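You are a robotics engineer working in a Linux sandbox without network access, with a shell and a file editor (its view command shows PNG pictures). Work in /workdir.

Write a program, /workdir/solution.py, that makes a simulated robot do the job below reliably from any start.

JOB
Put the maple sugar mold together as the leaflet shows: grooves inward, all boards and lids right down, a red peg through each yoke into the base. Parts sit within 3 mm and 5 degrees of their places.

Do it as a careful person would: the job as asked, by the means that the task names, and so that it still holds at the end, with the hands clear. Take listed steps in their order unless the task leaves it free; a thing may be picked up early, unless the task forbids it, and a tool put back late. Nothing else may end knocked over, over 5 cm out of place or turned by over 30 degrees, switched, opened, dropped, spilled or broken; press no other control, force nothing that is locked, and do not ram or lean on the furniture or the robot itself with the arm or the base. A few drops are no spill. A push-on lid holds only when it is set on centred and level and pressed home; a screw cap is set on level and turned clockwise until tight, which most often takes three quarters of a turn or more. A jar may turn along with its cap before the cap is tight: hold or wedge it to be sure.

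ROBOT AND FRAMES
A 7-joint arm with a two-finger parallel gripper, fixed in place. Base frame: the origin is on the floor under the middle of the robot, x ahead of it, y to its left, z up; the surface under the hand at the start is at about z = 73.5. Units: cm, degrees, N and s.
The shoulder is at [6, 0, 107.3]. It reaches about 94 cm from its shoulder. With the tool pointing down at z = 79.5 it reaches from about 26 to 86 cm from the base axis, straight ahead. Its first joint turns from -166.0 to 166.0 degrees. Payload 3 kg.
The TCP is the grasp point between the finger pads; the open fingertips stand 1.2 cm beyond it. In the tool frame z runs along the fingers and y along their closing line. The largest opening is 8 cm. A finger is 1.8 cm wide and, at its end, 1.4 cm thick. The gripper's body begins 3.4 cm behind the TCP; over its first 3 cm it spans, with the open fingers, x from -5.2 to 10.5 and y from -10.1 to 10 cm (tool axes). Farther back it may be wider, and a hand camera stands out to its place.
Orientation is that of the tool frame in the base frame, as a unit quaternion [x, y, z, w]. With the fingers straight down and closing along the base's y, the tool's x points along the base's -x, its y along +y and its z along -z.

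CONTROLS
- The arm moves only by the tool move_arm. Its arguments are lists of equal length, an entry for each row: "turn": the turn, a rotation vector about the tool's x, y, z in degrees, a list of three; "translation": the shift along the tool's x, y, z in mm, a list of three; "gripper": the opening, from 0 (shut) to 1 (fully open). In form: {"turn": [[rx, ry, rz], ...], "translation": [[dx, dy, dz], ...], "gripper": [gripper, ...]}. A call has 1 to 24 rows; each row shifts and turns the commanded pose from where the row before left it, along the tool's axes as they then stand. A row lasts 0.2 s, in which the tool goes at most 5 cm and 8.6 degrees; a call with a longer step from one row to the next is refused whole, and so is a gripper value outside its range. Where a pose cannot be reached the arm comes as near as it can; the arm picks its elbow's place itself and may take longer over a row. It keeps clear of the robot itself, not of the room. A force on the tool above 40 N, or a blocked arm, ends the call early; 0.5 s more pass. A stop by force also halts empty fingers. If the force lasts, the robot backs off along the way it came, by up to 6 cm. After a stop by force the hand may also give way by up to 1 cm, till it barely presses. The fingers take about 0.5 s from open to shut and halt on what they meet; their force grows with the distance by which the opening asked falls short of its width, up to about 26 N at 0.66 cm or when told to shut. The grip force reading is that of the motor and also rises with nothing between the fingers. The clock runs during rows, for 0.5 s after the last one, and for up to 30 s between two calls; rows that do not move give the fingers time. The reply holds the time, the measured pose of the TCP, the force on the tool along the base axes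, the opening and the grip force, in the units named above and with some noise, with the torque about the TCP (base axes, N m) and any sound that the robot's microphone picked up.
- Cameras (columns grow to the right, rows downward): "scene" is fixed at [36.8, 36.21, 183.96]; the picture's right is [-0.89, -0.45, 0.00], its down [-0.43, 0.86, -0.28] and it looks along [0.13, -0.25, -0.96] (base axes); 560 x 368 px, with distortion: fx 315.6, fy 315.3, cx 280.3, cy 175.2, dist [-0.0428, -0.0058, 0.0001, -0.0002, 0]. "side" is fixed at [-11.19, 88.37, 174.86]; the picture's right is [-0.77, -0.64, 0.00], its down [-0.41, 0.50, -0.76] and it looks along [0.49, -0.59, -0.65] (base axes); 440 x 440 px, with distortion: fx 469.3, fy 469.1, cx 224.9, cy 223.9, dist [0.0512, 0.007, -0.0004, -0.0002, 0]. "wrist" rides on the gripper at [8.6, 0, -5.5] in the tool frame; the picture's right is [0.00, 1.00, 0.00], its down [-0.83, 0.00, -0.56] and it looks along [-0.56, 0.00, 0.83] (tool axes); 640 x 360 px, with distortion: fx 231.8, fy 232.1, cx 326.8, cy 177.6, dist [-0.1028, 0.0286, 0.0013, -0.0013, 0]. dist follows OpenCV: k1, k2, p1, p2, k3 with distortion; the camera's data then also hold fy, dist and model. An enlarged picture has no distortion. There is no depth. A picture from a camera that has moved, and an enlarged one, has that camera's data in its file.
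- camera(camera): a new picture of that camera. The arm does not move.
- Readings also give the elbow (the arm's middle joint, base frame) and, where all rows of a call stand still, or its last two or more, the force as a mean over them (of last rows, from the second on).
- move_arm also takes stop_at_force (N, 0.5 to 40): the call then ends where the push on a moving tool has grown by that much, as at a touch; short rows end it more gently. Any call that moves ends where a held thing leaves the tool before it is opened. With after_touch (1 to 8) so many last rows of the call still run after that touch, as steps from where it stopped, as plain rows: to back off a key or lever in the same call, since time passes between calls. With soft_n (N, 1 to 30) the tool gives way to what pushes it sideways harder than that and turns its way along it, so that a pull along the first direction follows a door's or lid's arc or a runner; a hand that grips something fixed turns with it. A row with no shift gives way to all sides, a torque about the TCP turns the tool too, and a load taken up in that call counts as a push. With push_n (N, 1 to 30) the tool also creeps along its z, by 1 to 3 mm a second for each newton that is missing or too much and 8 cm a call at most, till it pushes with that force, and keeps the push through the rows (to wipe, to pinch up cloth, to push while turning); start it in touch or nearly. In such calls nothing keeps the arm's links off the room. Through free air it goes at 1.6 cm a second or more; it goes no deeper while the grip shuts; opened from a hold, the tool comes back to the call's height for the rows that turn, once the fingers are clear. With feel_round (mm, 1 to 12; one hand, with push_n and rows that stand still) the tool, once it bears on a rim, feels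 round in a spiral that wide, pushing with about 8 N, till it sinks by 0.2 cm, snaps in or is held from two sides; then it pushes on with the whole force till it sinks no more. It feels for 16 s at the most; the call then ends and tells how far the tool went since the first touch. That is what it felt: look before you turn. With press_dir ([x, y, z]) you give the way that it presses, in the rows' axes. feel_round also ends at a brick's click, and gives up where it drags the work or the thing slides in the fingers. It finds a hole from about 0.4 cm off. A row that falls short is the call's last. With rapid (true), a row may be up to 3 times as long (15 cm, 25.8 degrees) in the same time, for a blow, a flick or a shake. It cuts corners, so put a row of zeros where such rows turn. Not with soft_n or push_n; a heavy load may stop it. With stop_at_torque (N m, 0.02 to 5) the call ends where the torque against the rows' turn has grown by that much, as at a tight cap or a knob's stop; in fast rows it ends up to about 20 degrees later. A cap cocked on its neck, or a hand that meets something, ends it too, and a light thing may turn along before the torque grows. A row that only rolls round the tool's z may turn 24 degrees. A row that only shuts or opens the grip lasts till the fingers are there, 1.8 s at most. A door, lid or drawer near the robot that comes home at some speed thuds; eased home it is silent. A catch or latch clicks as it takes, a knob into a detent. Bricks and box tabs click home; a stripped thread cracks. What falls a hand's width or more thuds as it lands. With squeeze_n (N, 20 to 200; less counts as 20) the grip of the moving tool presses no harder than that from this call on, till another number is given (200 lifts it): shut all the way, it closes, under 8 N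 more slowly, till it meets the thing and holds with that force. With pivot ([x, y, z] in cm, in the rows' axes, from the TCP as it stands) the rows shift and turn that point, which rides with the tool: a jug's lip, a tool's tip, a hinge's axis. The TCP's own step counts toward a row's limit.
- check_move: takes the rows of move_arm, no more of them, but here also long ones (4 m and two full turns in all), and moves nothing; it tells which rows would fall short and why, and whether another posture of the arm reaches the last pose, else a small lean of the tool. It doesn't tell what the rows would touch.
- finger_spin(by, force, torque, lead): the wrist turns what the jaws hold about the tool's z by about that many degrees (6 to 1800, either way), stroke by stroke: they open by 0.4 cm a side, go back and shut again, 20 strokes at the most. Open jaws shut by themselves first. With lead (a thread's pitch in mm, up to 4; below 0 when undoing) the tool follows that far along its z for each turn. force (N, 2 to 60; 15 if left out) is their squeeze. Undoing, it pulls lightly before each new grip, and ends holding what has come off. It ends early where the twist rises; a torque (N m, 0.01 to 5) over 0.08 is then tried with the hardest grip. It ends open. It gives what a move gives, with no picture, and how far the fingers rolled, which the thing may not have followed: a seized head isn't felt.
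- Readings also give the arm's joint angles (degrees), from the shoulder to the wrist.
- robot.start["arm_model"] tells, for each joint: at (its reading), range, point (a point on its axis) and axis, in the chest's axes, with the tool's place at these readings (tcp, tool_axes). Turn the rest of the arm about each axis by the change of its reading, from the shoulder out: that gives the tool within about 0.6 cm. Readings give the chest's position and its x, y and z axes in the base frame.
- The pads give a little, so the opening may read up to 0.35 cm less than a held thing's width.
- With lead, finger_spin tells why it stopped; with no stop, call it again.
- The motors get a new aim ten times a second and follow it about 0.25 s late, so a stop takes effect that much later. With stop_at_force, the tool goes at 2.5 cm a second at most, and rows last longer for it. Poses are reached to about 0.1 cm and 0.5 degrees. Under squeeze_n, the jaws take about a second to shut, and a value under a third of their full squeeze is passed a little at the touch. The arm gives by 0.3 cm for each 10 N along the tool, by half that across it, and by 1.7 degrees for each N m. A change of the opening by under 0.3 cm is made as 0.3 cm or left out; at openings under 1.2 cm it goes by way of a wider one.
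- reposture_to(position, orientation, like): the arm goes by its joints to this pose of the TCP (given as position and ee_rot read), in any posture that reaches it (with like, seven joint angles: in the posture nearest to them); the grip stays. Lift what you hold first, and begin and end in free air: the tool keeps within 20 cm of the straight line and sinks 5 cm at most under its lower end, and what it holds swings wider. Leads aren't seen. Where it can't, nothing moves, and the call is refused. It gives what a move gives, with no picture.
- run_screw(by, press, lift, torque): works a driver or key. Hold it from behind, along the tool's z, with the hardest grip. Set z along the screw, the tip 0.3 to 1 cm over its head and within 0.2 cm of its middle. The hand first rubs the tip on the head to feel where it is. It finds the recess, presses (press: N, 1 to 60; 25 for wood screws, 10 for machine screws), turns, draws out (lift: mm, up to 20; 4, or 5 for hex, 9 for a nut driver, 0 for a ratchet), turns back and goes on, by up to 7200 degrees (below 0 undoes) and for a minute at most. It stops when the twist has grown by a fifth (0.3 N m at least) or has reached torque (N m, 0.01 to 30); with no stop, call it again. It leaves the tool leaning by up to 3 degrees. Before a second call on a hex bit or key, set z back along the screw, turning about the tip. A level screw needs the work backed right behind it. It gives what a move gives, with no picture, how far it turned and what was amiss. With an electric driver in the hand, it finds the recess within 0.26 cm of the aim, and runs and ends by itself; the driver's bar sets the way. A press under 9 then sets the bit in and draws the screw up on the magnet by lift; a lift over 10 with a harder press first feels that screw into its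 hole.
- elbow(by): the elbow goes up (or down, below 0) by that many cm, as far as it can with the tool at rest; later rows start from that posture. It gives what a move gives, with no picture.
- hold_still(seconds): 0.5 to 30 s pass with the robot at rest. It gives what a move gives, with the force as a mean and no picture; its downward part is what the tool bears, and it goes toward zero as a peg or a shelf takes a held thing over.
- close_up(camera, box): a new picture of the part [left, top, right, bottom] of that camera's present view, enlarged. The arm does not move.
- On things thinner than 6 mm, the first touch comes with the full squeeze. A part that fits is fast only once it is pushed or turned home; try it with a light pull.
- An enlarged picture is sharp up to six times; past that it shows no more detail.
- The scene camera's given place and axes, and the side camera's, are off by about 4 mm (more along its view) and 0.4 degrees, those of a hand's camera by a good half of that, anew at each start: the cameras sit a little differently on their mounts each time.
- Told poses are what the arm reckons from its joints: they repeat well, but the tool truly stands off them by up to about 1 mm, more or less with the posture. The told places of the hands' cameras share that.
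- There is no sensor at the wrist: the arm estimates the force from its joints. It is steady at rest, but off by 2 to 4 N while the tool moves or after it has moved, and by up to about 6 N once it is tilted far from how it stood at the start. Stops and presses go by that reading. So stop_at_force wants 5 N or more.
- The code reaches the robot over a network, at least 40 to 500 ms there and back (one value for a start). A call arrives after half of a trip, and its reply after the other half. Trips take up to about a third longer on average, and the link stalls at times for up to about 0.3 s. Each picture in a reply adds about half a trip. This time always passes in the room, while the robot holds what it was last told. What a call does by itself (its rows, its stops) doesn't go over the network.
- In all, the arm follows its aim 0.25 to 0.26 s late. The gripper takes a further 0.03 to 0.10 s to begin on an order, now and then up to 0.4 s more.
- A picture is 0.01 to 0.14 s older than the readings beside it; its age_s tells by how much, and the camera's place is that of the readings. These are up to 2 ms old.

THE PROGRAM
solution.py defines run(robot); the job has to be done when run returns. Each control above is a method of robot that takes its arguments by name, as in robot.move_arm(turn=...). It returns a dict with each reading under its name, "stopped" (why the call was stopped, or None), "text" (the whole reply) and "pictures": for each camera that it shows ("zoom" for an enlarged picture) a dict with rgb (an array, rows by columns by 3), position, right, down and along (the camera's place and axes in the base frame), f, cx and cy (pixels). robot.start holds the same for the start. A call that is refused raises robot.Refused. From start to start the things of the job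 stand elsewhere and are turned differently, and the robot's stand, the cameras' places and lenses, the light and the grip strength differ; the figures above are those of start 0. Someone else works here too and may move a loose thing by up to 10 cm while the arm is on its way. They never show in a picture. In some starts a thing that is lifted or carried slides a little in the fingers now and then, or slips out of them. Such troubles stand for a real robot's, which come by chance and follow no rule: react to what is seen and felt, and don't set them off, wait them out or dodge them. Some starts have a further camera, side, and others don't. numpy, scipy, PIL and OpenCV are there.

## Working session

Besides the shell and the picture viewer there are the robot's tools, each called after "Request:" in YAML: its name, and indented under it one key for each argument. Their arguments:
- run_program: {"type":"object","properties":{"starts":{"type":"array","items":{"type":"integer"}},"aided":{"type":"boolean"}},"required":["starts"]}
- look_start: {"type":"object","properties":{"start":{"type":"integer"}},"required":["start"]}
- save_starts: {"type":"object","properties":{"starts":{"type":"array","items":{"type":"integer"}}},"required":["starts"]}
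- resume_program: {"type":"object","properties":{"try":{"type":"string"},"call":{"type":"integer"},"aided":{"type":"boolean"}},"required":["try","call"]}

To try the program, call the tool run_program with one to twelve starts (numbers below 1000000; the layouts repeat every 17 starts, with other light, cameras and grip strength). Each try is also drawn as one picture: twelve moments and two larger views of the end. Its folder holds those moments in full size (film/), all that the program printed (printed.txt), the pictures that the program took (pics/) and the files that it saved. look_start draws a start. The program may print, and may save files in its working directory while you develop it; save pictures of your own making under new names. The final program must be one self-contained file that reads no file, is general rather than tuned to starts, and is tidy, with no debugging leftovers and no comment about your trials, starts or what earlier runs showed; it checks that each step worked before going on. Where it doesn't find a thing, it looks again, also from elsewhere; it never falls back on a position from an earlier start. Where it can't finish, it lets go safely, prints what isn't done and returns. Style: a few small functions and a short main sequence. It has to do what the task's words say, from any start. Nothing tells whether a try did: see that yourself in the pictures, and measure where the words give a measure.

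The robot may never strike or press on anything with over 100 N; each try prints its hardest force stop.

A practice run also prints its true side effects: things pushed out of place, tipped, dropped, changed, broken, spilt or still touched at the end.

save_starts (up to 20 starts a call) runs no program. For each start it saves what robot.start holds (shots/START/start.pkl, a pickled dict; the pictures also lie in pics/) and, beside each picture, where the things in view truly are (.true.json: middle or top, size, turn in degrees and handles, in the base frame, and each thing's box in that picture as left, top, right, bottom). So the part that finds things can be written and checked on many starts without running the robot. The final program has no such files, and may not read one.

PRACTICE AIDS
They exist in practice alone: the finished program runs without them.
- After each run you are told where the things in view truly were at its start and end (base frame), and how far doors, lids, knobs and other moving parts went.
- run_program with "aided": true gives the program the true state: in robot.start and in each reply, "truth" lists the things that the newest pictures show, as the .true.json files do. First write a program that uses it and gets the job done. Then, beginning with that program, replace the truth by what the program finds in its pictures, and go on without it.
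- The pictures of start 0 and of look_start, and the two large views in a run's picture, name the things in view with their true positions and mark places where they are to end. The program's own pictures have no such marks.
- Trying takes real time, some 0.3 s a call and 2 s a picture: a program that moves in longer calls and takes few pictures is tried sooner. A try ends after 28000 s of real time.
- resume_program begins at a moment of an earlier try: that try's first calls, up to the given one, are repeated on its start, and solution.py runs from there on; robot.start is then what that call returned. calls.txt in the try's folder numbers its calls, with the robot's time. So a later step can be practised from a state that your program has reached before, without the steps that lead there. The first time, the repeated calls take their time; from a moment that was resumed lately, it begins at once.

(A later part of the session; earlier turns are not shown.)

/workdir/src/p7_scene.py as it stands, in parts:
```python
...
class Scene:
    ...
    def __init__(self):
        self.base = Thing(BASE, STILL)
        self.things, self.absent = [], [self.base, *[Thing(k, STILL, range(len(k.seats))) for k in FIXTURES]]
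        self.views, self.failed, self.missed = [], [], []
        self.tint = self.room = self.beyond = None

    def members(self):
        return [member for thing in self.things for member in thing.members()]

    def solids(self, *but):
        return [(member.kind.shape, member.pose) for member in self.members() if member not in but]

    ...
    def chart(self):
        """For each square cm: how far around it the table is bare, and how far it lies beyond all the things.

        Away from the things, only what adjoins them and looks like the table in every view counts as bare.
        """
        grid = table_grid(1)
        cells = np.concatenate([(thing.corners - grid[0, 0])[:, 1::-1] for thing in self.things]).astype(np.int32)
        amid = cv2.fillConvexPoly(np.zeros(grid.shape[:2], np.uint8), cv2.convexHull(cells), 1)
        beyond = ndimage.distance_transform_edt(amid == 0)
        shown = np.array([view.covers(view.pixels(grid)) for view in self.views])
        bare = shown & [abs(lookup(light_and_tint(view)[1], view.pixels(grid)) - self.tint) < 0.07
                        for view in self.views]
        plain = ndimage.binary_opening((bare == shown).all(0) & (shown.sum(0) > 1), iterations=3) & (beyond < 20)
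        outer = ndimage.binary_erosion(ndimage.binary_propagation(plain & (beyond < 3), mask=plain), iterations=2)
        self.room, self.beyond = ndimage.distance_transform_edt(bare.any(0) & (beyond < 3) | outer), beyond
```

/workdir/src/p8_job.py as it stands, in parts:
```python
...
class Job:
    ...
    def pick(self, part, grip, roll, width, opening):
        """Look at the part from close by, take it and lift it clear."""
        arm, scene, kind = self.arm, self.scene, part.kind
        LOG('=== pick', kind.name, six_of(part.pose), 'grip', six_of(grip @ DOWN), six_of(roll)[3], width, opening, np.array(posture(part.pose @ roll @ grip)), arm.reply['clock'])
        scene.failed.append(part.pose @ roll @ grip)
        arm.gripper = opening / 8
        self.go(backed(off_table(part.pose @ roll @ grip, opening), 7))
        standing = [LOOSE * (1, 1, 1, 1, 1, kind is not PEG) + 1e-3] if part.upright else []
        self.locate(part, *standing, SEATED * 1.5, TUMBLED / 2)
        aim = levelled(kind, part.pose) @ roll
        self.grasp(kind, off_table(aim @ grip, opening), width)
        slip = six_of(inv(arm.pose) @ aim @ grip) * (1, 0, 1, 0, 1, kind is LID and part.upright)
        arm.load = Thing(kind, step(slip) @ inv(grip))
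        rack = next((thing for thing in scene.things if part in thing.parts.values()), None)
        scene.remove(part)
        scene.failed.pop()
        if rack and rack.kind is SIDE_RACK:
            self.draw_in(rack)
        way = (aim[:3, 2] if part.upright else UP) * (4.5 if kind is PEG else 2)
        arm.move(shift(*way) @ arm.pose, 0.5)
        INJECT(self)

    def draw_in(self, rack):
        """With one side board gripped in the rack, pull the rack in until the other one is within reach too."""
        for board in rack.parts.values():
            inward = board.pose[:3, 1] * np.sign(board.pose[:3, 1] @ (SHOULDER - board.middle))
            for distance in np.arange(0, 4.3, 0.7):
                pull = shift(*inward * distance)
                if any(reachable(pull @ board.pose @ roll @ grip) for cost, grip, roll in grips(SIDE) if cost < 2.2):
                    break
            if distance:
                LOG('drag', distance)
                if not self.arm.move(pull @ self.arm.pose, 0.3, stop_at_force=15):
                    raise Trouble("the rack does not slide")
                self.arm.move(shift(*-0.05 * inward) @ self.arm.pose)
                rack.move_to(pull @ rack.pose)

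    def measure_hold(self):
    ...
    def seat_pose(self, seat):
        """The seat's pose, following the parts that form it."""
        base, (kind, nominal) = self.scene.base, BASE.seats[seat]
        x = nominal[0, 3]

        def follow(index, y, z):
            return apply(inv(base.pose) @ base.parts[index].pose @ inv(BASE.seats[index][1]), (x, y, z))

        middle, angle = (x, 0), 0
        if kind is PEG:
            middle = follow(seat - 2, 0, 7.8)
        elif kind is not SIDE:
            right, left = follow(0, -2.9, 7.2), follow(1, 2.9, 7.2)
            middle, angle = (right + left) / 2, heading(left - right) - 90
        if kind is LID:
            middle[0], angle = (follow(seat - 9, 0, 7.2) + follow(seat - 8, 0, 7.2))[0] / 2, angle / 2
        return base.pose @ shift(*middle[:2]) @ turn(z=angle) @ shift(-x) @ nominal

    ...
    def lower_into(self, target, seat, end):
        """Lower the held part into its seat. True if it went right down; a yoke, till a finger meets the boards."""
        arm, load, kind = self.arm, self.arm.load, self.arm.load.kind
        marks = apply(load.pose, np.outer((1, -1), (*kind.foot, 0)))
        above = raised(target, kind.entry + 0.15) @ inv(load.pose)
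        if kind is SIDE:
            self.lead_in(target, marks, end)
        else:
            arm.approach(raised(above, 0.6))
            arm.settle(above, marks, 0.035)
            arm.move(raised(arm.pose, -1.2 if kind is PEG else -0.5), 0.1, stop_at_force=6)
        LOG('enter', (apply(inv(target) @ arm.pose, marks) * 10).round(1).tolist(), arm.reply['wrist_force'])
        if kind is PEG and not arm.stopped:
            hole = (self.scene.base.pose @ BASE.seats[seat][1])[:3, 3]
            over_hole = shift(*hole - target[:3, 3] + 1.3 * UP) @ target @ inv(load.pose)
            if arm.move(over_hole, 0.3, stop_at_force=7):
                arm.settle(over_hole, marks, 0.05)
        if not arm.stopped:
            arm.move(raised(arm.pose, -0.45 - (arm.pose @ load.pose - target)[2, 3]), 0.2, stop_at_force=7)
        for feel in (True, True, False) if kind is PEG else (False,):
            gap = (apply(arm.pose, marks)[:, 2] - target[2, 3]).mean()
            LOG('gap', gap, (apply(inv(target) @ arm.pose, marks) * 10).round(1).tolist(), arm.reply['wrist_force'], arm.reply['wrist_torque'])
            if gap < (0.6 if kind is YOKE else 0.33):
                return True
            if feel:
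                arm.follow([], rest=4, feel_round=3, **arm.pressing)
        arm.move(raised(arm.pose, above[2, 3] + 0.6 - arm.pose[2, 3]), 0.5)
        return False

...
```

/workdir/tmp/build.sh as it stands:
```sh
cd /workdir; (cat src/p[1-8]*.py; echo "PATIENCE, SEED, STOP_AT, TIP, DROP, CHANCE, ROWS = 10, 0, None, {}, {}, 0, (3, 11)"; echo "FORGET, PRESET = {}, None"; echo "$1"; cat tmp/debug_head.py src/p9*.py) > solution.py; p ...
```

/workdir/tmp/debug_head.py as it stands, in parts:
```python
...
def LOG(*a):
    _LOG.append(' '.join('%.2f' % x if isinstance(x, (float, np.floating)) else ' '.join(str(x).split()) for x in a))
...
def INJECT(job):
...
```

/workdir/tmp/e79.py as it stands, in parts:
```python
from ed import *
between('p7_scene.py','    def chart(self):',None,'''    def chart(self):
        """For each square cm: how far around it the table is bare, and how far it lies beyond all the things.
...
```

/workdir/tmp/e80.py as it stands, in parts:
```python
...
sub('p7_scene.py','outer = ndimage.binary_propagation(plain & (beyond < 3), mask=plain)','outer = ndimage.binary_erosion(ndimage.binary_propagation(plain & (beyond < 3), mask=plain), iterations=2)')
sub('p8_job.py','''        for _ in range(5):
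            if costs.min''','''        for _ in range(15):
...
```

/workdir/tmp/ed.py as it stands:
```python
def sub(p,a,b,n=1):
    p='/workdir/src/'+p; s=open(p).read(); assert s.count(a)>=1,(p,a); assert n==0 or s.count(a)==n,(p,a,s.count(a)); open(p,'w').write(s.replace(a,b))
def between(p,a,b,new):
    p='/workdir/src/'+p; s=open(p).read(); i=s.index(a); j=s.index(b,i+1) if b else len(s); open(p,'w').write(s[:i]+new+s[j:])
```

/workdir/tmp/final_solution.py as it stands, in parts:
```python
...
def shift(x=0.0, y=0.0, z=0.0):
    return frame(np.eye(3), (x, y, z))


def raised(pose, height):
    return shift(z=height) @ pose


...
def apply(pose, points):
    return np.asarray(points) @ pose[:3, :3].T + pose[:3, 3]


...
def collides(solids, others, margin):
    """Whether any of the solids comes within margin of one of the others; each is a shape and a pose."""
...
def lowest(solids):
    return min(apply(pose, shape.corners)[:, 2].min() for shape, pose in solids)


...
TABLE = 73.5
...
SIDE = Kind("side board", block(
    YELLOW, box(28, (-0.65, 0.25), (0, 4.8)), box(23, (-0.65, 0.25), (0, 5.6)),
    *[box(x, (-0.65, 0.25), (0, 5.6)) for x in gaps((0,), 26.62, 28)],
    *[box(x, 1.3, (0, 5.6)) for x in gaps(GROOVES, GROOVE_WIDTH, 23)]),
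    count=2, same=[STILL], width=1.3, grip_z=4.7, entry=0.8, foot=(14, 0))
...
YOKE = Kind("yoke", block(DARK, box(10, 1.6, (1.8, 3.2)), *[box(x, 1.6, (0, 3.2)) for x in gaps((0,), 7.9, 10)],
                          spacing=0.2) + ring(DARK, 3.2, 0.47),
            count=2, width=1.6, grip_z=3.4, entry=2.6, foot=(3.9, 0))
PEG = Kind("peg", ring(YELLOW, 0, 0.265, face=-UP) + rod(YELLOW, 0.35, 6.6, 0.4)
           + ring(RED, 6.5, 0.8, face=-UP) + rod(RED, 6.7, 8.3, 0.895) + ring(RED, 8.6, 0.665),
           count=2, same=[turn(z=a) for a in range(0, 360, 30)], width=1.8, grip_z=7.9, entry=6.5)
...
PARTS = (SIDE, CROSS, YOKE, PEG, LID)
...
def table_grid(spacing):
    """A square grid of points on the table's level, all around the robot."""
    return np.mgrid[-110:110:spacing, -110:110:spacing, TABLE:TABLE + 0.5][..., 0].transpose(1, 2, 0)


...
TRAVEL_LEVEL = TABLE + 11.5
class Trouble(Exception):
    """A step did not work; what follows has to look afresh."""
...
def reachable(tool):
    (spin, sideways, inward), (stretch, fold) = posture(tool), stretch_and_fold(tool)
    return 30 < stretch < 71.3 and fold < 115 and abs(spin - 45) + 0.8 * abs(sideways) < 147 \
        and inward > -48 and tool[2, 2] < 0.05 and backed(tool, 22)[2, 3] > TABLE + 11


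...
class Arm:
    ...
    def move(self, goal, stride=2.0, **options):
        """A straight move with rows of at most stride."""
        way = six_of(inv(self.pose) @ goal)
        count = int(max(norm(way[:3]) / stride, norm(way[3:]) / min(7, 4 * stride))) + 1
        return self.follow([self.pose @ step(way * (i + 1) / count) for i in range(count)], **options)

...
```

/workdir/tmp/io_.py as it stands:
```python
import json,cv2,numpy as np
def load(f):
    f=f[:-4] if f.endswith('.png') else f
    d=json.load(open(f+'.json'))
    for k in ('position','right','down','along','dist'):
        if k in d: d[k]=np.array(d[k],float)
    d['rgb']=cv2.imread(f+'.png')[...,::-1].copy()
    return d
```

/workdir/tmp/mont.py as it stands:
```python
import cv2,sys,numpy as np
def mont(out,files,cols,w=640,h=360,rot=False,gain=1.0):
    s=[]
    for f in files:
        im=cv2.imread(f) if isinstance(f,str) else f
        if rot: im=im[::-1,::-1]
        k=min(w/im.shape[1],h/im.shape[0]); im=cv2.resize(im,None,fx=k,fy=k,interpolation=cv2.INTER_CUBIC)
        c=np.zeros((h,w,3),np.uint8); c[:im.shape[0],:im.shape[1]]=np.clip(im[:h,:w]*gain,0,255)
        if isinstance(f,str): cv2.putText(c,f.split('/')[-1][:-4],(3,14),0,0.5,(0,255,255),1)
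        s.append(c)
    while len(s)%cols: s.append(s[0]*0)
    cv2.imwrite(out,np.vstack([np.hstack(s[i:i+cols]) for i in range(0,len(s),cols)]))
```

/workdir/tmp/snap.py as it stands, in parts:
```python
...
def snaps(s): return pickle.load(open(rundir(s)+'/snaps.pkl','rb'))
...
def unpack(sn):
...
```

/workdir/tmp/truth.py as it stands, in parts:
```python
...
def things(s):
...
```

```bash
cd /workdir; cat src/p3_parts.py; grep -h "held thing left" runs/0[2-5]*/log.txt | awk '{print $(NF-3),$(NF-2),$(NF-1),$NF, $5}' | sort | uniq | head -80
```

```text
# ---------------------------------------------------------------- the parts

TABLE = 73.5
GROOVES, GROOVE_WIDTH = (-10.4, -5.2, 0.0, 5.2, 10.4), 0.94
RACK_SLOTS = (-8.4, -4.2, 0.0, 4.2, 8.4)
STILL, ACROSS, DOWN = np.eye(4), turn(z=90), turn(y=180)
HALF_TURN = [STILL, turn(z=180)]


class Kind:
    """A sort of thing.

    count: how many there are; seats: the kinds and poses of the parts that it holds;
    stance: how it stands; same: turns that leave it as it is;
    width, grip_z: where the fingers take it; entry: how deep it goes into its seat; foot: a corner of its foot.
    """

    def __init__(self, name, shape, count=1, seats=(), stance=STILL, same=HALF_TURN,
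                 width=0.0, grip_z=0.0, entry=0.0, foot=(0, 0)):
        self.name, self.shape, self.count, self.seats, self.stance, self.same = name, shape, count, seats, stance, same
        self.width, self.grip_z, self.entry, self.foot = width, grip_z, entry, foot

    @functools.cache
    def filled(self, seats):
        """Its shape with parts in these seats."""
        return sum((self.seats[s][0].shape.placed(self.seats[s][1]) for s in seats), self.shape)


SIDE = Kind("side board", block(
    YELLOW, box(28, (-0.65, 0.25), (0, 4.8)), box(23, (-0.65, 0.25), (0, 5.6)),
    *[box(x, (-0.65, 0.25), (0, 5.6)) for x in gaps((0,), 26.62, 28)],
    *[box(x, 1.3, (0, 5.6)) for x in gaps(GROOVES, GROOVE_WIDTH, 23)]),
    count=2, same=[STILL], width=1.3, grip_z=4.7, entry=0.8, foot=(14, 0))
CROSS = Kind("cross board", block(RUST, box(5.6, 0.8, (0, 4.8)), bevel=0.14, spacing=0.15),
             count=5, width=0.8, grip_z=3.7, entry=4.8, foot=(2.8, 0))
YOKE = Kind("yoke", block(DARK, box(10, 1.6, (1.8, 3.2)), *[box(x, 1.6, (0, 3.2)) for x in gaps((0,), 7.9, 10)],
                          spacing=0.2) + ring(DARK, 3.2, 0.47),
            count=2, width=1.6, grip_z=3.4, entry=2.6, foot=(3.9, 0))
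PEG = Kind("peg", ring(YELLOW, 0, 0.265, face=-UP) + rod(YELLOW, 0.35, 6.6, 0.4)
           + ring(RED, 6.5, 0.8, face=-UP) + rod(RED, 6.7, 8.3, 0.895) + ring(RED, 8.6, 0.665),
           count=2, same=[turn(z=a) for a in range(0, 360, 30)], width=1.8, grip_z=7.9, entry=6.5)
LID = Kind("lid", block(ORANGE, box(6.2, 5, (0.8, 1.5)), box(4.76, 4.16, (0, 0.8)), bevel=0.12, spacing=0.2)
           + ring(DARK, 1.55, 0.9, face=-UP) + rod(DARK, 1.7, 3.3, 0.895) + ring(DARK, 3.6, 0.665),
           count=4, width=1.8, grip_z=3.0, entry=0.8, foot=(2.4, 2.1))
PARTS = (SIDE, CROSS, YOKE, PEG, LID)

BASE = Kind("base", block(
    ORANGE, box(31.2, 11.6, (0, 1.6)), *[box(31.2, y, (0, 2.4)) for y in gaps((-3.15, 3.15), 1.45, 11.6)],
    *[box(x, 11.6, (0, 2.4)) for x in gaps((0,), 28.17, 31.2)], spacing=0.5)
    + ring(ORANGE, 2.4, 0.46, -12.4) + ring(ORANGE, 2.4, 0.46, 12.4),
    seats=[(SIDE, side @ shift(0, -3.15, 1.6)) for side in HALF_TURN]
    + [(CROSS, shift(x, 0, 2.4) @ ACROSS) for x in GROOVES]
    + [(YOKE, shift(x, 0, 4.6) @ ACROSS) for x in (-12.4, 12.4)]
    + [(PEG, shift(x, 0, 1.3)) for x in (-12.4, 12.4)]
    + [(LID, shift(x, 0, 6.4) @ ACROSS) for x in (-7.8, -2.6, 2.6, 7.8)])
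RIM_HEIGHT = 2.4
# The base's top edges: a frame in the middle of each, with y pointing inward, and its half length.
RIMS = [(turn(z=angle) @ shift(0, -across, RIM_HEIGHT), along)
        for angle, across, along in ((0, 5.8, 15.6), (90, 15.6, 5.8), (180, 5.8, 15.6), (270, 15.6, 5.8))]
SIDE_RACK = Kind("side board rack", block(
    BROWN, box(12.85, 9.6, (0, 0.6)), *[box(12.85, y, (0, 1.95)) for y in gaps((-2.7, 2.7), 1.45, 9.6)]),
    seats=[(SIDE, side @ shift(0, -2.7, 0.6)) for side in HALF_TURN])
CROSS_RACK = Kind("cross board rack", block(
    BROWN, box(7.4, 21, (0, 0.6)), *[box(7.4, y, (0, 1.8)) for y in gaps(RACK_SLOTS, 0.96, 21)],
    *[box(x, 21, (0, 1.8)) for x in gaps((0,), 5.8, 7.4)]),
    seats=[(CROSS, shift(0, y, 0.6)) for y in RACK_SLOTS])
PEG_BLOCK = Kind("peg block", block(BROWN, box(9.6, 4.35, (0, 4.35)), spacing=0.25),
                 seats=[(PEG, shift(x, 0, 0.6)) for x in (-2.5, 2.5)])
LEAFLET = Kind("leaflet", block(PAPER, box((-0.2, 0), 42, (0, 30)), spacing=0.7), stance=shift(z=0.55) @ turn(y=30))
FIXTURES = (SIDE_RACK, CROSS_RACK, PEG_BLOCK, LEAFLET)

BODY = block(DARK, box(6.4, 20.2, (-10.5, -3.5)), box((-5.2, 0), 5, (-10.5, -4)), box((6, 10.5), 6, (-10.5, -4.3)),
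             box(10, 10, (-28, -9)), spacing=1)
FINGER = block(DARK, box(1.9, (0.06, 1.5), (-1.0, 1.15)), box(2.2, (0.6, 2.2), (-2.2, -0.7)),
               box(2.4, (1, 2.9), (-3.6, -2)))


def hand_at(tool, opening):
    return [(BODY, tool)] + [(FINGER, tool @ side @ shift(y=opening / 2)) for side in HALF_TURN]


class Thing:
    """Something on the table, with the parts that sit in its seats."""

    def __init__(self, kind, pose, seats=()):
        self.kind, self.pose = kind, pose
        self.parts = {seat: Thing(kind.seats[seat][0], pose @ kind.seats[seat][1]) for seat in seats}

    @property
    def whole(self):
        return self.kind.filled(tuple(sorted(self.parts)))

    @property
    def middle(self):
        return apply(self.pose, self.kind.shape.middle)

    @property
    def corners(self):
        return apply(self.pose, self.kind.shape.corners)

    @property
    def upright(self):
        return self.pose[2, 2] > 0.99

    def members(self):
        return [self, *self.parts.values()]

    def move_to(self, pose):
        motion = pose @ inv(self.pose)
        for member in self.members():
            member.pose = motion @ member.pose


@contextlib.contextmanager
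def moved(part, pose):
    """Suppose for a while that the part had this pose."""
    actual, part.pose = part.pose, pose
    yield
    part.pose = actual


[39.45, 19.67, 86.97] 523.80 19:
[39.72, -41.33, 92.38] 490.10 18:
[40.66, -32.31, 89.63] 277.40 14:
[45.88, -9.09, 84.49] 454.90 3:
[46.72, 3.86, 87.07] 646.40 4:
[47.34, -18.94, 89.44] 593.90 6:
[49.25, -10.92, 89.52] 751.50 13:
[51.98, 39.84, 89.49] 335.30 5:
[52.46, 32.58, 89.48] 532.90 7:
[52.54, 14.94, 88.59] 288.00 19:
[52.57, -17.6, 93.95] 542.20 11:
[52.59, 44.47, 88.21] 314.80 4:
[53.35, 36.96, 78.46] 934.80 4:
[56.63, 53.04, 89.63] 189.00 8:
[57.45, -8.86, 89.12] 216.50 4:
[57.7, -22.93, 78.88] 434.70 4:
[60.29, 24.15, 89.56] 168.20 6:
[60.64, 7.47, 89.49] 777.00 13:
[64.77, 55.45, 89.59] 82.70 5:
[70.45, -1.37, 87.94] 917.00 6:
[72.43, 18.46, 86.53] 434.20 10:
[73.37, -14.3, 87.93] 832.10 8:
[74.66, -15.86, 78.86] 888.20 1:
[76.12, -10.71, 89.4] 781.70 6:
[78.25, -9.45, 88.16] 752.00 8:
[81.84, -16.81, 78.43] 738.50 5:
```

```bash
cd /workdir; for d in runs/*; do f=$d/printed.txt; [ -f $f ] || continue; n=$(grep -c "fell out" $f); i=0; [ -f $d/log.txt ] && i=$(grep -c INJECTED $d/log.txt); last=$(tail -1 $f | cut -c1-50); g=$(grep -c "can be got at" $f); if [ $n -gt 0 ] || [ $g -gt 0 ]; then echo "${d#runs/} fell=$n inj=$i got=$g | $last"; fi; done | awk '{print}' | tail -75
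```

```text
014_start4 fell=6 inj=0 got=0 | done 15 1256.2
014_start8 fell=2 inj=0 got=0 | done 9 1078.9
015_start2 fell=1 inj=0 got=0 | done 15 851.2
015_start7 fell=1 inj=0 got=0 | done 15 714.5
015_start8 fell=1 inj=0 got=9 | done 14 1832.5
015_start9 fell=2 inj=0 got=0 | done 15 1204.8
016_start11 fell=2 inj=0 got=0 | done 15 1076.4
016_start13 fell=1 inj=0 got=0 | done 15 1283.2
017_start0 fell=1 inj=1 got=0 | done 2 262.7
017_start1 fell=1 inj=1 got=0 | done 2 226.7
017_start10 fell=1 inj=1 got=0 | done 2 807.9
017_start15 fell=1 inj=1 got=0 | done 1 687.7
017_start5 fell=1 inj=1 got=7 | done 0 1094.1
017_start6 fell=1 inj=1 got=0 | done 2 691.2
018_start10 fell=1 inj=1 got=0 | done 2 600.7
018_start15 fell=1 inj=1 got=6 | done 1 539.0
018_start3 fell=2 inj=1 got=4 | done 1 980.2
018_start5 fell=1 inj=1 got=1 | done 2 586.9
018_start6 fell=1 inj=1 got=1 | done 1 867.0
019_start10 fell=1 inj=1 got=0 | done 2 730.9
019_start15 fell=1 inj=1 got=0 | done 2 691.6
019_start16 fell=1 inj=1 got=0 | done 2 307.2
019_start3 fell=1 inj=1 got=0 | done 2 220.1
019_start6 fell=1 inj=1 got=3 | done 1 1097.9
022_start15 fell=1 inj=1 got=1 | done 2 543.2
022_start6 fell=1 inj=1 got=0 | done 0 536.3
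023_start1 fell=1 inj=1 got=0 | done 2 224.5
023_start10 fell=1 inj=1 got=0 | done 1 696.6
023_start5 fell=3 inj=1 got=0 | <run_path>.Trouble: the cross board fell out of th
023_start6 fell=1 inj=1 got=0 | done 1 595.2
024_start10 fell=2 inj=2 got=0 | done 1 724.4
024_start12 fell=1 inj=1 got=0 | done 2 267.6
024_start6 fell=2 inj=2 got=5 | done 1 611.2
025_start0 fell=6 inj=5 got=0 | done 15 1397.0
025_start1 fell=6 inj=5 got=0 | done 15 1525.1
025_start15 fell=5 inj=5 got=6 | done 14 2768.2
025_start5 fell=7 inj=5 got=5 | done 4 1863.8
026_start104 fell=1 inj=0 got=0 | done 15 [] 1155.5
029_start118 fell=1 inj=0 got=0 | done 15 [] 971.7
029_start119 fell=2 inj=0 got=0 | done 15 [] 884.8
029_start120 fell=1 inj=0 got=0 | done 15 [] 825.6
029_start123 fell=3 inj=0 got=0 | done 15 [] 1056.9
030_start132 fell=1 inj=0 got=0 | done 15 [] 909.2
030_start133 fell=1 inj=0 got=0 | done 15 [] 1126.7
031_start201 fell=1 inj=0 got=0 | done 15 [] 1048.4
031_start203 fell=1 inj=0 got=0 | done 15 [] 1129.8
031_start204 fell=1 inj=0 got=0 | done 15 [] 916.6
032_start206 fell=2 inj=0 got=0 | done 15 [] 1012.7
033_start214 fell=2 inj=0 got=0 | done 15 [] 968.9
034_start202 fell=3 inj=3 got=0 | done 15 [] 1325.7
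034_start205 fell=3 inj=3 got=0 | done 15 [] 1284.3
034_start208 fell=4 inj=3 got=0 | done 15 [] 1372.5
034_start212 fell=3 inj=3 got=0 | done 15 [] 3330.6
034_start216 fell=1 inj=1 got=1 | done 1 [] 2337.1
035_start216 fell=1 inj=1 got=0 | done 15 [] 935.4
035_start218 fell=1 inj=1 got=0 | done 15 [] 953.9
035_start219 fell=1 inj=1 got=0 | done 15 [] 903.2
035_start220 fell=2 inj=1 got=0 | done 15 [] 1135.4
037_start303 fell=0 inj=0 got=27 | Not done: a peg is not in, a peg is not in, a lid 
037_start304 fell=1 inj=0 got=0 | The mold is put together.
040_start310 fell=2 inj=0 got=0 | The mold is put together.
051_start320 fell=4 inj=0 got=0 | The mold is put together.
052_start327 fell=0 inj=0 got=27 | Not done: a yoke is not in, a peg is not in, a peg
052_start330 fell=1 inj=0 got=0 | The mold is put together.
052_start331 fell=4 inj=0 got=0 | The mold is put together.
055_start327 fell=0 inj=0 got=1 | done 15 [] 1538.0
056_start331 fell=1 inj=0 got=0 | done 15 [] 1192.4
056_start341 fell=1 inj=0 got=26 | done 8 [] 4323.5
```

```bash
cd /workdir; cat tmp/snap.py | head -40; cat tmp/ed.py; ls shots | tr '\n' ' '; python3 - <<'E'
import json,glob
f=glob.glob('/workdir/shots/0/pics/*scene*.true.json')+glob.glob('/workdir/shots/0/*scene*.true.json')
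print(f); d=json.load(open(f[0])); print([ (x.get('name'), x.get('middle')) for x in (d if isinstance(d,list) else d.get('things',d))][:30])
E
```

```text
import glob,sys,pickle,time,json
exec(''.join(open(f).read() for f in sorted(glob.glob('/workdir/src/p[1-8]*.py')))+open('/workdir/tmp/debug_head.py').read())
from mont import mont
from io_ import load
KINDS={k.name:k for k in (*PARTS,BASE,*FIXTURES)}
def rundir(s): return sorted(glob.glob('/workdir/runs/*'+s))[-1]
def snaps(s): return pickle.load(open(rundir(s)+'/snaps.pkl','rb'))
def mkview(rgb,tool,cam,f,c,opening):
    t=tool@MOUNT
    w=View(dict(rgb=rgb,f=f,cx=c[0],cy=c[1],right=t[:3,0],down=t[:3,1],along=t[:3,2],position=t[:3,3]),inv(tool)@cam)
    w.hand=hand_at(tool,opening); return w
def unpack(sn):
    views=[mkview(cv2.imdecode(v[0],1),*v[1:]) for v in sn['views']]
    sc=Scene(); sc.absent=[]; sc.tint=sn['tint']; sc.views=views
    for name,pose,parts in sn['things']:
        t=Thing(KINDS[name],pose,parts)
        for s,p in parts.items(): t.parts[s].pose=p
        sc.things.append(t)
        if t.kind is BASE: sc.base=t
    return sc,views
def run_mount(d): return MOUNT@step(np.array(open(d+'/log.txt').read().split('mount [')[1].split(']')[0].split(),float))
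def draw(view,items,others=(),k=1,gain=1.2):
    im=cv2.resize(np.clip(view.rgb[...,::-1]*float(gain),0,255).astype(np.uint8),None,fx=k,fy=k,interpolation=cv2.INTER_CUBIC)
    for i,(s,p) in enumerate(items):
        P,_=visible_edges(view,s,p,[x for j,x in enumerate(items) if j!=i]+list(others))
        for u in view.pixels(P): cv2.circle(im,tuple(int(x) for x in ((u+.5)*k-.5)*16),6+4*k,(0,255,0) if i%2==0 else (255,255,0),-1,cv2.LINE_AA,4)
    return im
def crop(im,view,pts,k,w=426,h=540):
    c=((view.pixels(pts).mean(0)+.5)*k).astype(int); im=cv2.copyMakeBorder(im,h,h,w,w,0)
    return im[c[1]+h-h//2:c[1]+h+h//2,c[0]+w-w//2:c[0]+w+w//2]
def sub(p,a,b,n=1):
    p='/workdir/src/'+p; s=open(p).read(); assert s.count(a)>=1,(p,a); assert n==0 or s.count(a)==n,(p,a,s.count(a)); open(p,'w').write(s.replace(a,b))
def between(p,a,b,new):
    p='/workdir/src/'+p; s=open(p).read(); i=s.index(a); j=s.index(b,i+1) if b else len(s); open(p,'w').write(s[:i]+new+s[j:])
0 1 10 11 12 13 14 15 16 17 19 2 24 3 34 36 4 41 5 6 7 8 9 ['/workdir/shots/0/pics/000_scene.true.json']
[('sugar mold base', None), ('grooved side board', None), ('grooved side board', None), ('cross board', None), ('cross board', None), ('cross board', None), ('cross board', None), ('cross board', None), ('dark yoke', None), ('red peg', None), ('dark yoke', None), ('red peg', None), ('press lid', None), ('press lid', None), ('press lid', None), ('press lid', None)]
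```

```bash
cd /workdir; cp -r src tmp/src_056; grep -n -A12 "def table_grid\|def charted" src/p*.py | cut -d- -f3- | head -40; cd tmp; cat > e81.py <<'E'
from ed import *
between('p8_job.py','        for feel in (True, True, False) if kind is PEG else (False,):','        arm.move(raised(arm.pose, above[2, 3] + 0.6','''        for options in {YOKE: [{}], PEG: [dict(feel_round=3)] * 2}.get(kind, []) + [None]:
            gap = (apply(arm.pose, marks)[:, 2] - target[2, 3]).mean()
            LOG('gap', gap, (apply(inv(target) @ arm.pose, marks) * 10).round(1).tolist(), arm.reply['wrist_force'], arm.reply['wrist_torque'])
            if gap < (0.6 if kind is YOKE else 0.33):
                return True
            if options is not None:
                arm.follow([], rest=4, **options, **arm.pressing)
''')
sub('p8_job.py','''        INJECT(self)
''','''        INJECT(self)
        self.lift_inland()

    def lift_inland(self):
        """Near an edge of the table, raise the load on a slant that leads away from it."""
        arm, start = self.arm, self.arm.pose
        height, way = lowest(arm.solids(start)), self.scene.way_inland(start[:3, 3])
        for level in np.arange(max(height, TABLE + 4), TRAVEL_LEVEL, 1.5) if norm(way) > 2 else ():
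            slant = [raised(shift(*share * way) @ start, level - height + share * (TRAVEL_LEVEL - level))
                     for share in np.linspace(0, 1, 9)]
            if all(reachable(tool) and not collides(arm.solids(tool), self.scene.solids(), 1.4) for tool in slant):
                LOG('inland', way, level - TABLE)
                upward = [raised(start, rise) for rise in np.arange(0, level - height, 1.5)]
                if not arm.follow(upward + slant):
                    raise Trouble("the arm was stopped on its way")
                return
''')
sub('p7_scene.py','self.tint = self.room = self.beyond = None','self.tint = self.room = self.beyond = self.inland = None')
sub('p7_scene.py','''        """For each square cm: how far around it the table is bare, and how far it lies beyond all the things.
''','''        """For each square cm: how far it is from anything, from the table's edge, and beyond all the things.
''')
sub('p7_scene.py','''(beyond < 3) | outer), beyond
''','''(beyond < 3) | outer), beyond
        self.inland = ndimage.distance_transform_edt(ndimage.binary_fill_holes((beyond < 3) | outer))

    def way_inland(self, place):
        """The shift, of 10 cm at most, from this place toward the nearest one that is far from the table's edges."""
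        ways = (table_grid(1)[self.inland >= min(16, self.inland.max())] - place) * (1, 1, 0)
        way = ways[norm(ways, axis=1).argmin()]
        return way * 10 / max(10, norm(way))
''')
E
python3 e81.py; cat > t81.py <<'E'
from snap import *
ims=[]
for s in ['056_start341','056_start327','056_start331','056_start340','056_start342','056_start343']:
    sn=[x for x in snaps(s) if x['what']=='survey'][1]
    sc,views=unpack(sn); sc.chart()
    g=table_grid(1); k=3
    im=cv2.applyColorMap(np.clip(sc.inland*7,0,255).astype(np.uint8),cv2.COLORMAP_VIRIDIS); im=cv2.resize(im,None,fx=k,fy=k,interpolation=cv2.INTER_NEAREST)
    px=lambda p: tuple(int(v) for v in ((p-g[0,0])[1::-1]+.5)*k)
    out=[]
    for m in sc.members():
        cv2.polylines(im,[cv2.convexHull(np.array([px(c) for c in m.corners]))],True,(255,255,255),1)
        if m.kind in PARTS:
            w=sc.way_inland(m.middle); cv2.line(im,px(m.middle),px(m.middle+w),(0,0,255),2); out.append('%s %.0f'%(m.kind.name[0],norm(w)))
    print(s,im.shape,out); ims.append(im)
cv2.imwrite('a.png',cv2.resize(np.vstack([np.hstack(ims[:3]),np.hstack(ims[3:])]),None,fx=.75,fy=.75,interpolation=cv2.INTER_AREA))
E
python3 t81.py
```

```text
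src/p5_search.py:18:def table_grid(spacing):
    """A square grid of points on the table's level, all around the robot."""
    return np.mgrid[-110:110:spacing, -110:110:spacing, TABLE:TABLE + 0.5][..., 0].transpose(1, 2, 0)


def lookup(image, pixels):
    """The image's values at the nearest pixels; those beyond its border get the border's."""
    columns, rows = np.moveaxis(np.clip(pixels + 0.5, 0, np.array(image.shape[1::-1]) - 1).astype(np.int32), -1, 0)
    return image[rows, columns]


src/p5_search.py:29:def charted(chart, points):
    """The values at these points of a chart that has one for each point of table_grid(1)."""
    return lookup(chart, points[..., 1::-1] + 110)


def table_tint(views):
    """The commonest tint in the middle of the views."""
    tints = np.ravel([light_and_tint(view)[1][60:220:4, 200:440:4] for view in views])
    tries = RANDOM.choice(tints, 300)
    commonest = tries[(abs(tries[:, None] - tints) < 0.02).sum(1).argmax()]
    return tints[abs(tints - commonest) < 0.04].mean()


056_start341 (660, 660, 3) ['s 8', 's 7', 'c 10', 'c 7', 'c 3', 'c 1', 'c 0', 'p 7', 'p 3', 'y 2', 'y 8', 'l 0', 'l 0', 'l 4', 'l 0']
056_start327 (660, 660, 3) ['s 8', 's 6', 'c 1', 'c 1', 'c 2', 'c 7', 'c 10', 'p 10', 'p 10', 'y 7', 'y 7', 'l 0', 'l 0', 'l 2', 'l 0']
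056_start331 (660, 660, 3) ['s 6', 's 5', 'c 9', 'c 9', 'c 8', 'c 8', 'c 10', 'p 5', 'p 0', 'y 9', 'y 6', 'l 0', 'l 0', 'l 10', 'l 7']
056_start340 (660, 660, 3) ['s 7', 's 7', 'c 10', 'c 9', 'c 8', 'c 8', 'c 8', 'p 10', 'p 10', 'y 2', 'y 7', 'l 0', 'l 4', 'l 2', 'l 10']
056_start342 (660, 660, 3) ['s 9', 's 6', 'c 10', 'c 9', 'c 8', 'c 8', 'c 8', 'p 7', 'p 10', 'y 8', 'y 8', 'l 1', 'l 0', 'l 5', 'l 3']
056_start343 (660, 660, 3) ['s 7', 's 7', 'c 10', 'c 10', 'c 9', 'c 9', 'c 9', 'p 10', 'p 10', 'y 10', 'y 9', 'l 1', 'l 0', 'l 0', 'l 10']
```

View /workdir/tmp/a.png

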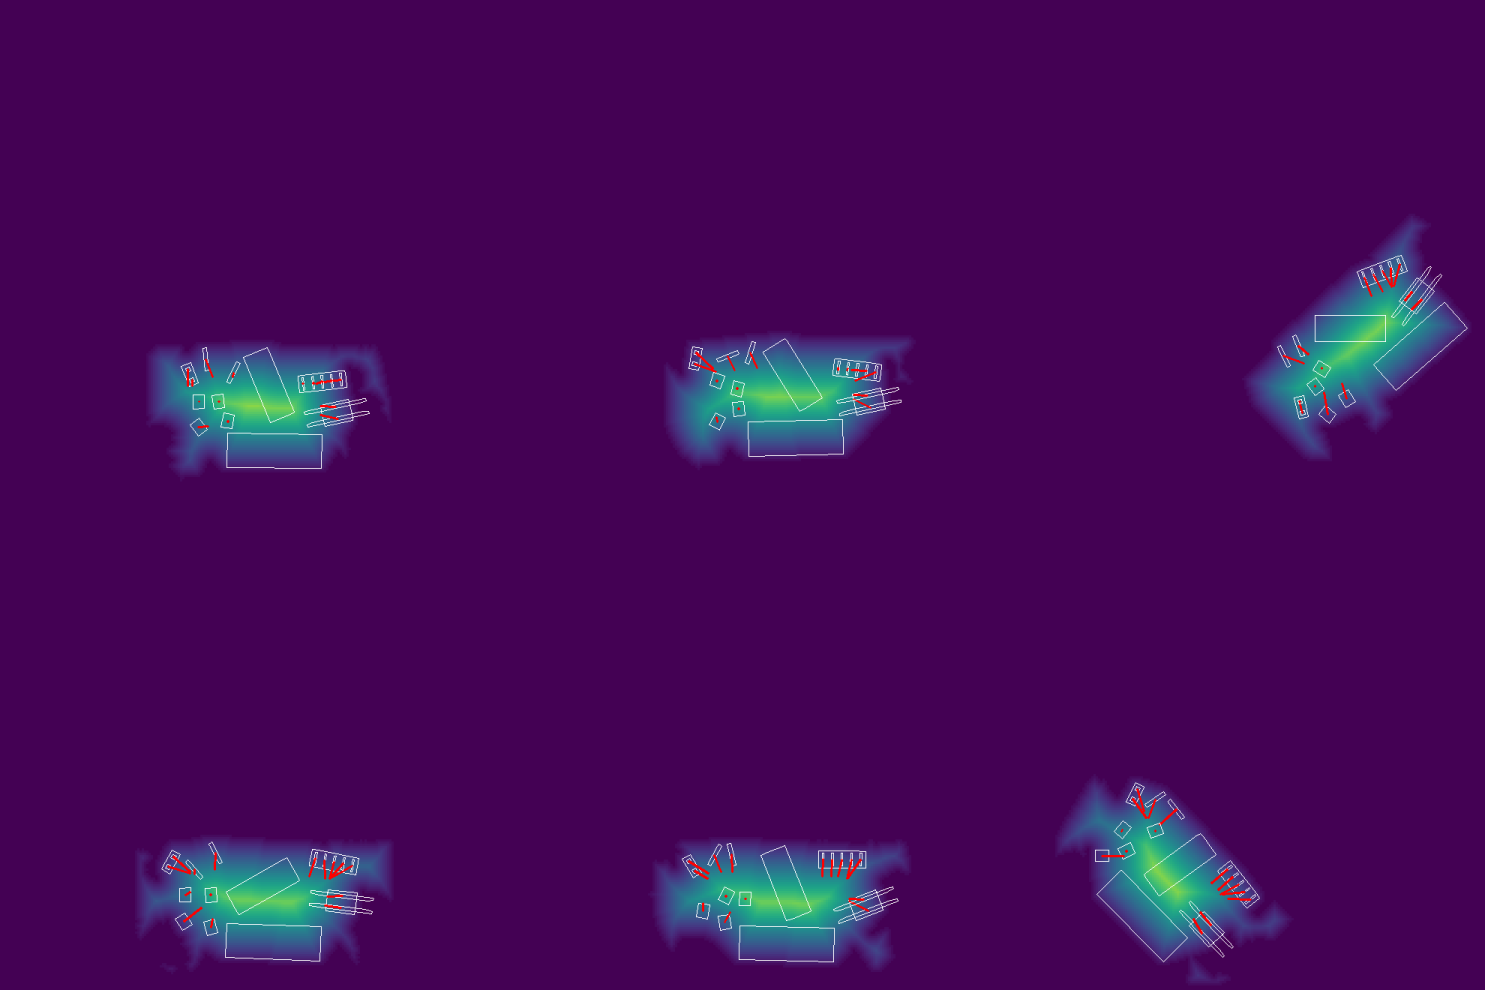

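```bash
cd /workdir/tmp; cat > e82.py <<'E'
from ed import *
sub('p8_job.py','''        self.lift_inland()
''','''        if kind is not SIDE:
            self.lift_inland()
''')
sub('p8_job.py','"""Near an edge of the table, raise the load on a slant that leads away from it."""','"""Near an edge of the table, raise a small part on a slant that leads away from that edge."""')
E
python3 e82.py; cd ..; bash tmp/build.sh 'PATIENCE=18; DROP={"cross board":(5,), "yoke":(1,), "peg":(1,)}; ROWS=(4,11)'
```

```text
(no output)
```

Request:
run_program:
  starts: [341,344,345,346]

```text
start 341: the program ran to its end; ended at 1532 s after 756 calls; force stops 0; side effects: none; picture: runs/057_start341/film.png
truly, at the start (base frame, cm): sugar mold base middle [60.7, 9.2, 74.7], turned 22.0 degrees; grooved side board middle [75.6, 39.9, 76.9], turned -78.0 degrees; grooved side board middle [70.3, 38.7, 76.9], turned 102.0 degrees; cross board middle [58.3, 41.2, 76.5], turned -83.0 degrees; cross board middle [58.8, 37.1, 76.5], turned -83.0 degrees; cross board middle [59.2, 32.9, 76.5], turned -83.0 degrees; cross board middle [59.7, 28.7, 76.5], turned -83.0 degrees; cross board middle [60.2, 24.5, 76.5], turned -83.0 degrees; dark yoke middle [55.3, -6.7, 75.1], turned -117.0 degrees; red peg middle [53.8, -26.9, 78.4], turned -68.0 degrees; dark yoke middle [49.3, -18.9, 75.1], turned -85.0 degrees; red peg middle [58.5, -25.0, 78.4], turned -68.0 degrees; press lid middle [68.1, -13.3, 75.3], turned -82.0 degrees; press lid middle [68.2, -22.0, 75.3], turned -90.0 degrees; press lid middle [76.7, -9.2, 75.3], turned -101.0 degrees; press lid middle [79.5, -22.2, 75.3], turned -53.0 degrees
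truly, at the end (base frame, cm): sugar mold base middle [60.7, 9.2, 74.7], turned 22.0 degrees; grooved side board middle [61.8, 6.2, 77.9], turned -158.0 degrees; grooved side board middle [59.5, 12.2, 77.9], turned 22.0 degrees; cross board middle [51.1, 5.2, 78.3], turned 21.0 degrees; cross board middle [55.8, 7.3, 78.3], turned 21.0 degrees; cross board middle [60.7, 9.2, 78.3], turned 20.0 degrees; cross board middle [65.5, 11.3, 78.3], turned 21.0 degrees; cross board middle [70.2, 13.2, 78.3], turned 21.0 degrees; dark yoke middle [49.2, 4.4, 79.7], turned -159.0 degrees; red peg middle [49.2, 4.4, 79.1], turned -68.0 degrees; dark yoke middle [72.2, 13.9, 79.7], turned 22.0 degrees; red peg middle [72.1, 13.8, 79.1], turned -42.0 degrees; press lid middle [58.3, 8.1, 81.7], turned 22.0 degrees; press lid middle [63.2, 10.1, 81.7], turned 21.0 degrees; press lid middle [53.6, 6.1, 81.7], turned 22.0 degrees; press lid middle [67.9, 12.2, 81.7], turned 22.0 degrees
125 1 the side board fell out of the fingers
485 6 the cross board fell out of the fingers
667 7 the yoke fell out of the fingers
808 8 the yoke had to be pulled clear
1086 9 the peg fell out of the fingers
done 15 [] 1531.5

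start 344: the program ran to its end; ended at 1971 s after 906 calls; force stops 0; side effects: none; picture: runs/057_start344/film.png
truly, at the start (base frame, cm): sugar mold base middle [56.1, 22.1, 74.7], turned 32.0 degrees; grooved side board middle [70.5, 56.6, 76.9], turned -78.0 degrees; grooved side board middle [65.2, 55.5, 76.9], turned 102.0 degrees; cross board middle [54.8, 59.1, 76.5], turned -97.0 degrees; cross board middle [54.3, 54.9, 76.5], turned -97.0 degrees; cross board middle [53.8, 50.7, 76.5], turned -97.0 degrees; cross board middle [53.3, 46.5, 76.5], turned -97.0 degrees; cross board middle [52.8, 42.4, 76.5], turned -97.0 degrees; dark yoke middle [46.3, 3.3, 75.1], turned -107.0 degrees; red peg middle [46.5, -20.6, 78.4], turned -99.0 degrees; dark yoke middle [48.0, -6.6, 75.1], turned -158.0 degrees; red peg middle [51.4, -21.5, 78.4], turned -99.0 degrees; press lid middle [62.4, -2.4, 75.3], turned -102.0 degrees; press lid middle [58.8, -11.5, 75.3], turned -109.0 degrees; press lid middle [71.3, -2.0, 75.3], turned -84.0 degrees; press lid middle [77.1, -11.3, 75.3], turned -117.0 degrees
truly, at the end (base frame, cm): sugar mold base middle [55.8, 21.9, 74.7], turned 32.0 degrees; grooved side board middle [57.4, 19.2, 77.9], turned -148.0 degrees; grooved side board middle [54.1, 24.6, 77.9], turned 32.0 degrees; cross board middle [64.6, 27.4, 78.3], turned -147.0 degrees; cross board middle [60.1, 24.7, 78.3], turned -148.0 degrees; cross board middle [55.7, 21.9, 78.3], turned -148.0 degrees; cross board middle [51.4, 19.2, 78.3], turned -147.0 degrees; cross board middle [46.9, 16.5, 78.3], turned -147.0 degrees; dark yoke middle [45.2, 15.3, 79.7], turned -148.0 degrees; red peg middle [45.2, 15.3, 79.1],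 turned -59.0 degrees; dark yoke middle [66.3, 28.4, 79.7], turned -148.0 degrees; red peg middle [66.3, 28.4, 79.1], turned -77.0 degrees; press lid middle [57.8, 23.3, 81.7], turned -148.0 degrees; press lid middle [62.2, 26.0, 81.7], turned -148.0 degrees; press lid middle [49.2, 17.8, 81.7], turned 32.0 degrees; press lid middle [53.5, 20.6, 81.7], turned -148.0 degrees
418 6 the cross board fell out of the fingers
682 7 the yoke fell out of the fingers
838 7 the arm fell short
898 7 the yoke does not go in
1054 8 the yoke fell out of the fingers
1225 9 the peg fell out of the fingers
1527 11 the grip on the lid failed
1696 13 the lid fell out of the fingers
done 15 [] 1970.8

start 345: the program ran to its end; ended at 1642 s after 799 calls; force stops 0; side effects: none; picture: runs/057_start345/film.png
truly, at the start (base frame, cm): sugar mold base middle [55.8, -33.0, 74.7], turned -124.0 degrees; grooved side board middle [86.8, -16.6, 76.9], turned -134.0 degrees; grooved side board middle [83.0, -12.8, 76.9], turned 46.0 degrees; cross board middle [66.7, 5.1, 76.5], turned -123.0 degrees; cross board middle [64.4, 1.6, 76.5], turned -123.0 degrees; cross board middle [62.2, -1.9, 76.5], turned -123.0 degrees; cross board middle [59.9, -5.5, 76.5], turned -123.0 degrees; cross board middle [57.6, -9.0, 76.5], turned -123.0 degrees; dark yoke middle [35.2, -32.3, 75.1], turned 159.0 degrees; red peg middle [25.1, -63.7, 78.4], turned -96.0 degrees; dark yoke middle [23.6, -43.2, 75.1], turned -122.0 degrees; red peg middle [30.0, -64.2, 78.4], turned -96.0 degrees; press lid middle [39.7, -47.9, 75.3], turned -128.0 degrees; press lid middle [34.8, -56.3, 75.3], turned -142.0 degrees; press lid middle [46.2, -54.7, 75.3], turned -135.0 degrees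; press lid middle [50.8, -69.1, 75.3], turned -143.0 degrees
truly, at the end (base frame, cm): sugar mold base middle [55.7, -32.9, 74.7], turned -123.0 degrees; grooved side board middle [58.3, -34.6, 77.9], turned -123.0 degrees; grooved side board middle [53.0, -31.1, 77.9], turned 57.0 degrees; cross board middle [61.5, -24.2, 78.3], turned -123.0 degrees; cross board middle [58.6, -28.5, 78.3], turned -124.0 degrees; cross board middle [55.7, -32.9, 78.3], turned -123.0 degrees; cross board middle [52.8, -37.2, 78.3], turned -123.0 degrees; cross board middle [50.0, -41.5, 78.3], turned -123.0 degrees; dark yoke middle [62.4, -22.5, 79.7], turned 57.0 degrees; red peg middle [62.4, -22.6, 79.1], turned -63.0 degrees; dark yoke middle [48.8, -43.2, 79.7], turned -123.0 degrees; red peg middle [48.8, -43.3, 79.1], turned -178.0 degrees; press lid middle [60.0, -26.4, 81.7], turned -123.0 degrees; press lid middle [51.3, -39.4, 81.7], turned -124.0 degrees; press lid middle [57.1, -30.6, 81.7], turned -123.0 degrees; press lid middle [54.2, -35.1, 81.7], turned -123.0 degrees
136 1 the side board fell out of the fingers
258 1 the side board had to be pulled clear
371 1 the side board had to be pulled clear
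827 6 the cross board fell out of the fingers
1003 7 the yoke fell out of the fingers
1181 9 the peg fell out of the fingers
done 15 [] 1641.7

start 346: the program ran to its end; ended at 1397 s after 681 calls; force stops 0; side effects: none; picture: runs/057_start346/film.png
truly, at the start (base frame, cm): sugar mold base middle [62.1, 11.0, 74.7], turned 16.0 degrees; grooved side board middle [74.9, 43.9, 76.9], turned -95.0 degrees; grooved side board middle [69.5, 44.4, 76.9], turned 85.0 degrees; cross board middle [51.0, 42.1, 76.5], turned -94.0 degrees; cross board middle [50.7, 38.0, 76.5], turned -94.0 degrees; cross board middle [50.4, 33.8, 76.5], turned -94.0 degrees; cross board middle [50.2, 29.6, 76.5], turned -94.0 degrees; cross board middle [49.9, 25.4, 76.5], turned -94.0 degrees; dark yoke middle [49.2, -11.2, 75.1], turned 102.0 degrees; red peg middle [62.5, -33.2, 78.4], turned -72.0 degrees; dark yoke middle [53.2, -19.7, 75.1], turned -95.0 degrees; red peg middle [67.2, -31.6, 78.4], turned -72.0 degrees; press lid middle [63.1, -10.7, 75.3], turned -69.0 degrees; press lid middle [67.1, -22.6, 75.3], turned -97.0 degrees; press lid middle [81.9, -10.7, 75.3], turned -68.0 degrees; press lid middle [79.7, -20.9, 75.3], turned -114.0 degrees
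truly, at the end (base frame, cm): sugar mold base middle [61.8, 10.8, 74.7], turned 16.0 degrees; grooved side board middle [62.6, 7.7, 77.9], turned -164.0 degrees; grooved side board middle [60.9, 13.9, 77.9], turned 16.0 degrees; cross board middle [56.7, 9.5, 78.3], turned -164.0 degrees; cross board middle [51.7, 7.9, 78.3], turned -164.0 degrees; cross board middle [61.7, 10.9, 78.3], turned 16.0 degrees; cross board middle [66.8, 12.3, 78.3], turned 16.0 degrees; cross board middle [71.7, 13.7, 78.3], turned 16.0 degrees; dark yoke middle [49.8, 7.4, 79.7], turned -164.0 degrees; red peg middle [73.7, 14.1, 79.1], turned 72.0 degrees; dark yoke middle [73.7, 14.1, 79.7], turned 16.0 degrees; red peg middle [49.8, 7.4, 79.1], turned -74.0 degrees; press lid middle [69.3, 12.8, 81.7], turned 15.0 degrees; press lid middle [59.3, 10.0, 81.7], turned 16.0 degrees; press lid middle [64.2, 11.4, 81.7], turned 16.0 degrees; press lid middle [54.1, 8.6, 81.7], turned -164.0 degrees
416 6 the cross board fell out of the fingers
715 7 the yoke fell out of the fingers
906 9 the peg fell out of the fingers
done 15 [] 1397.0
```

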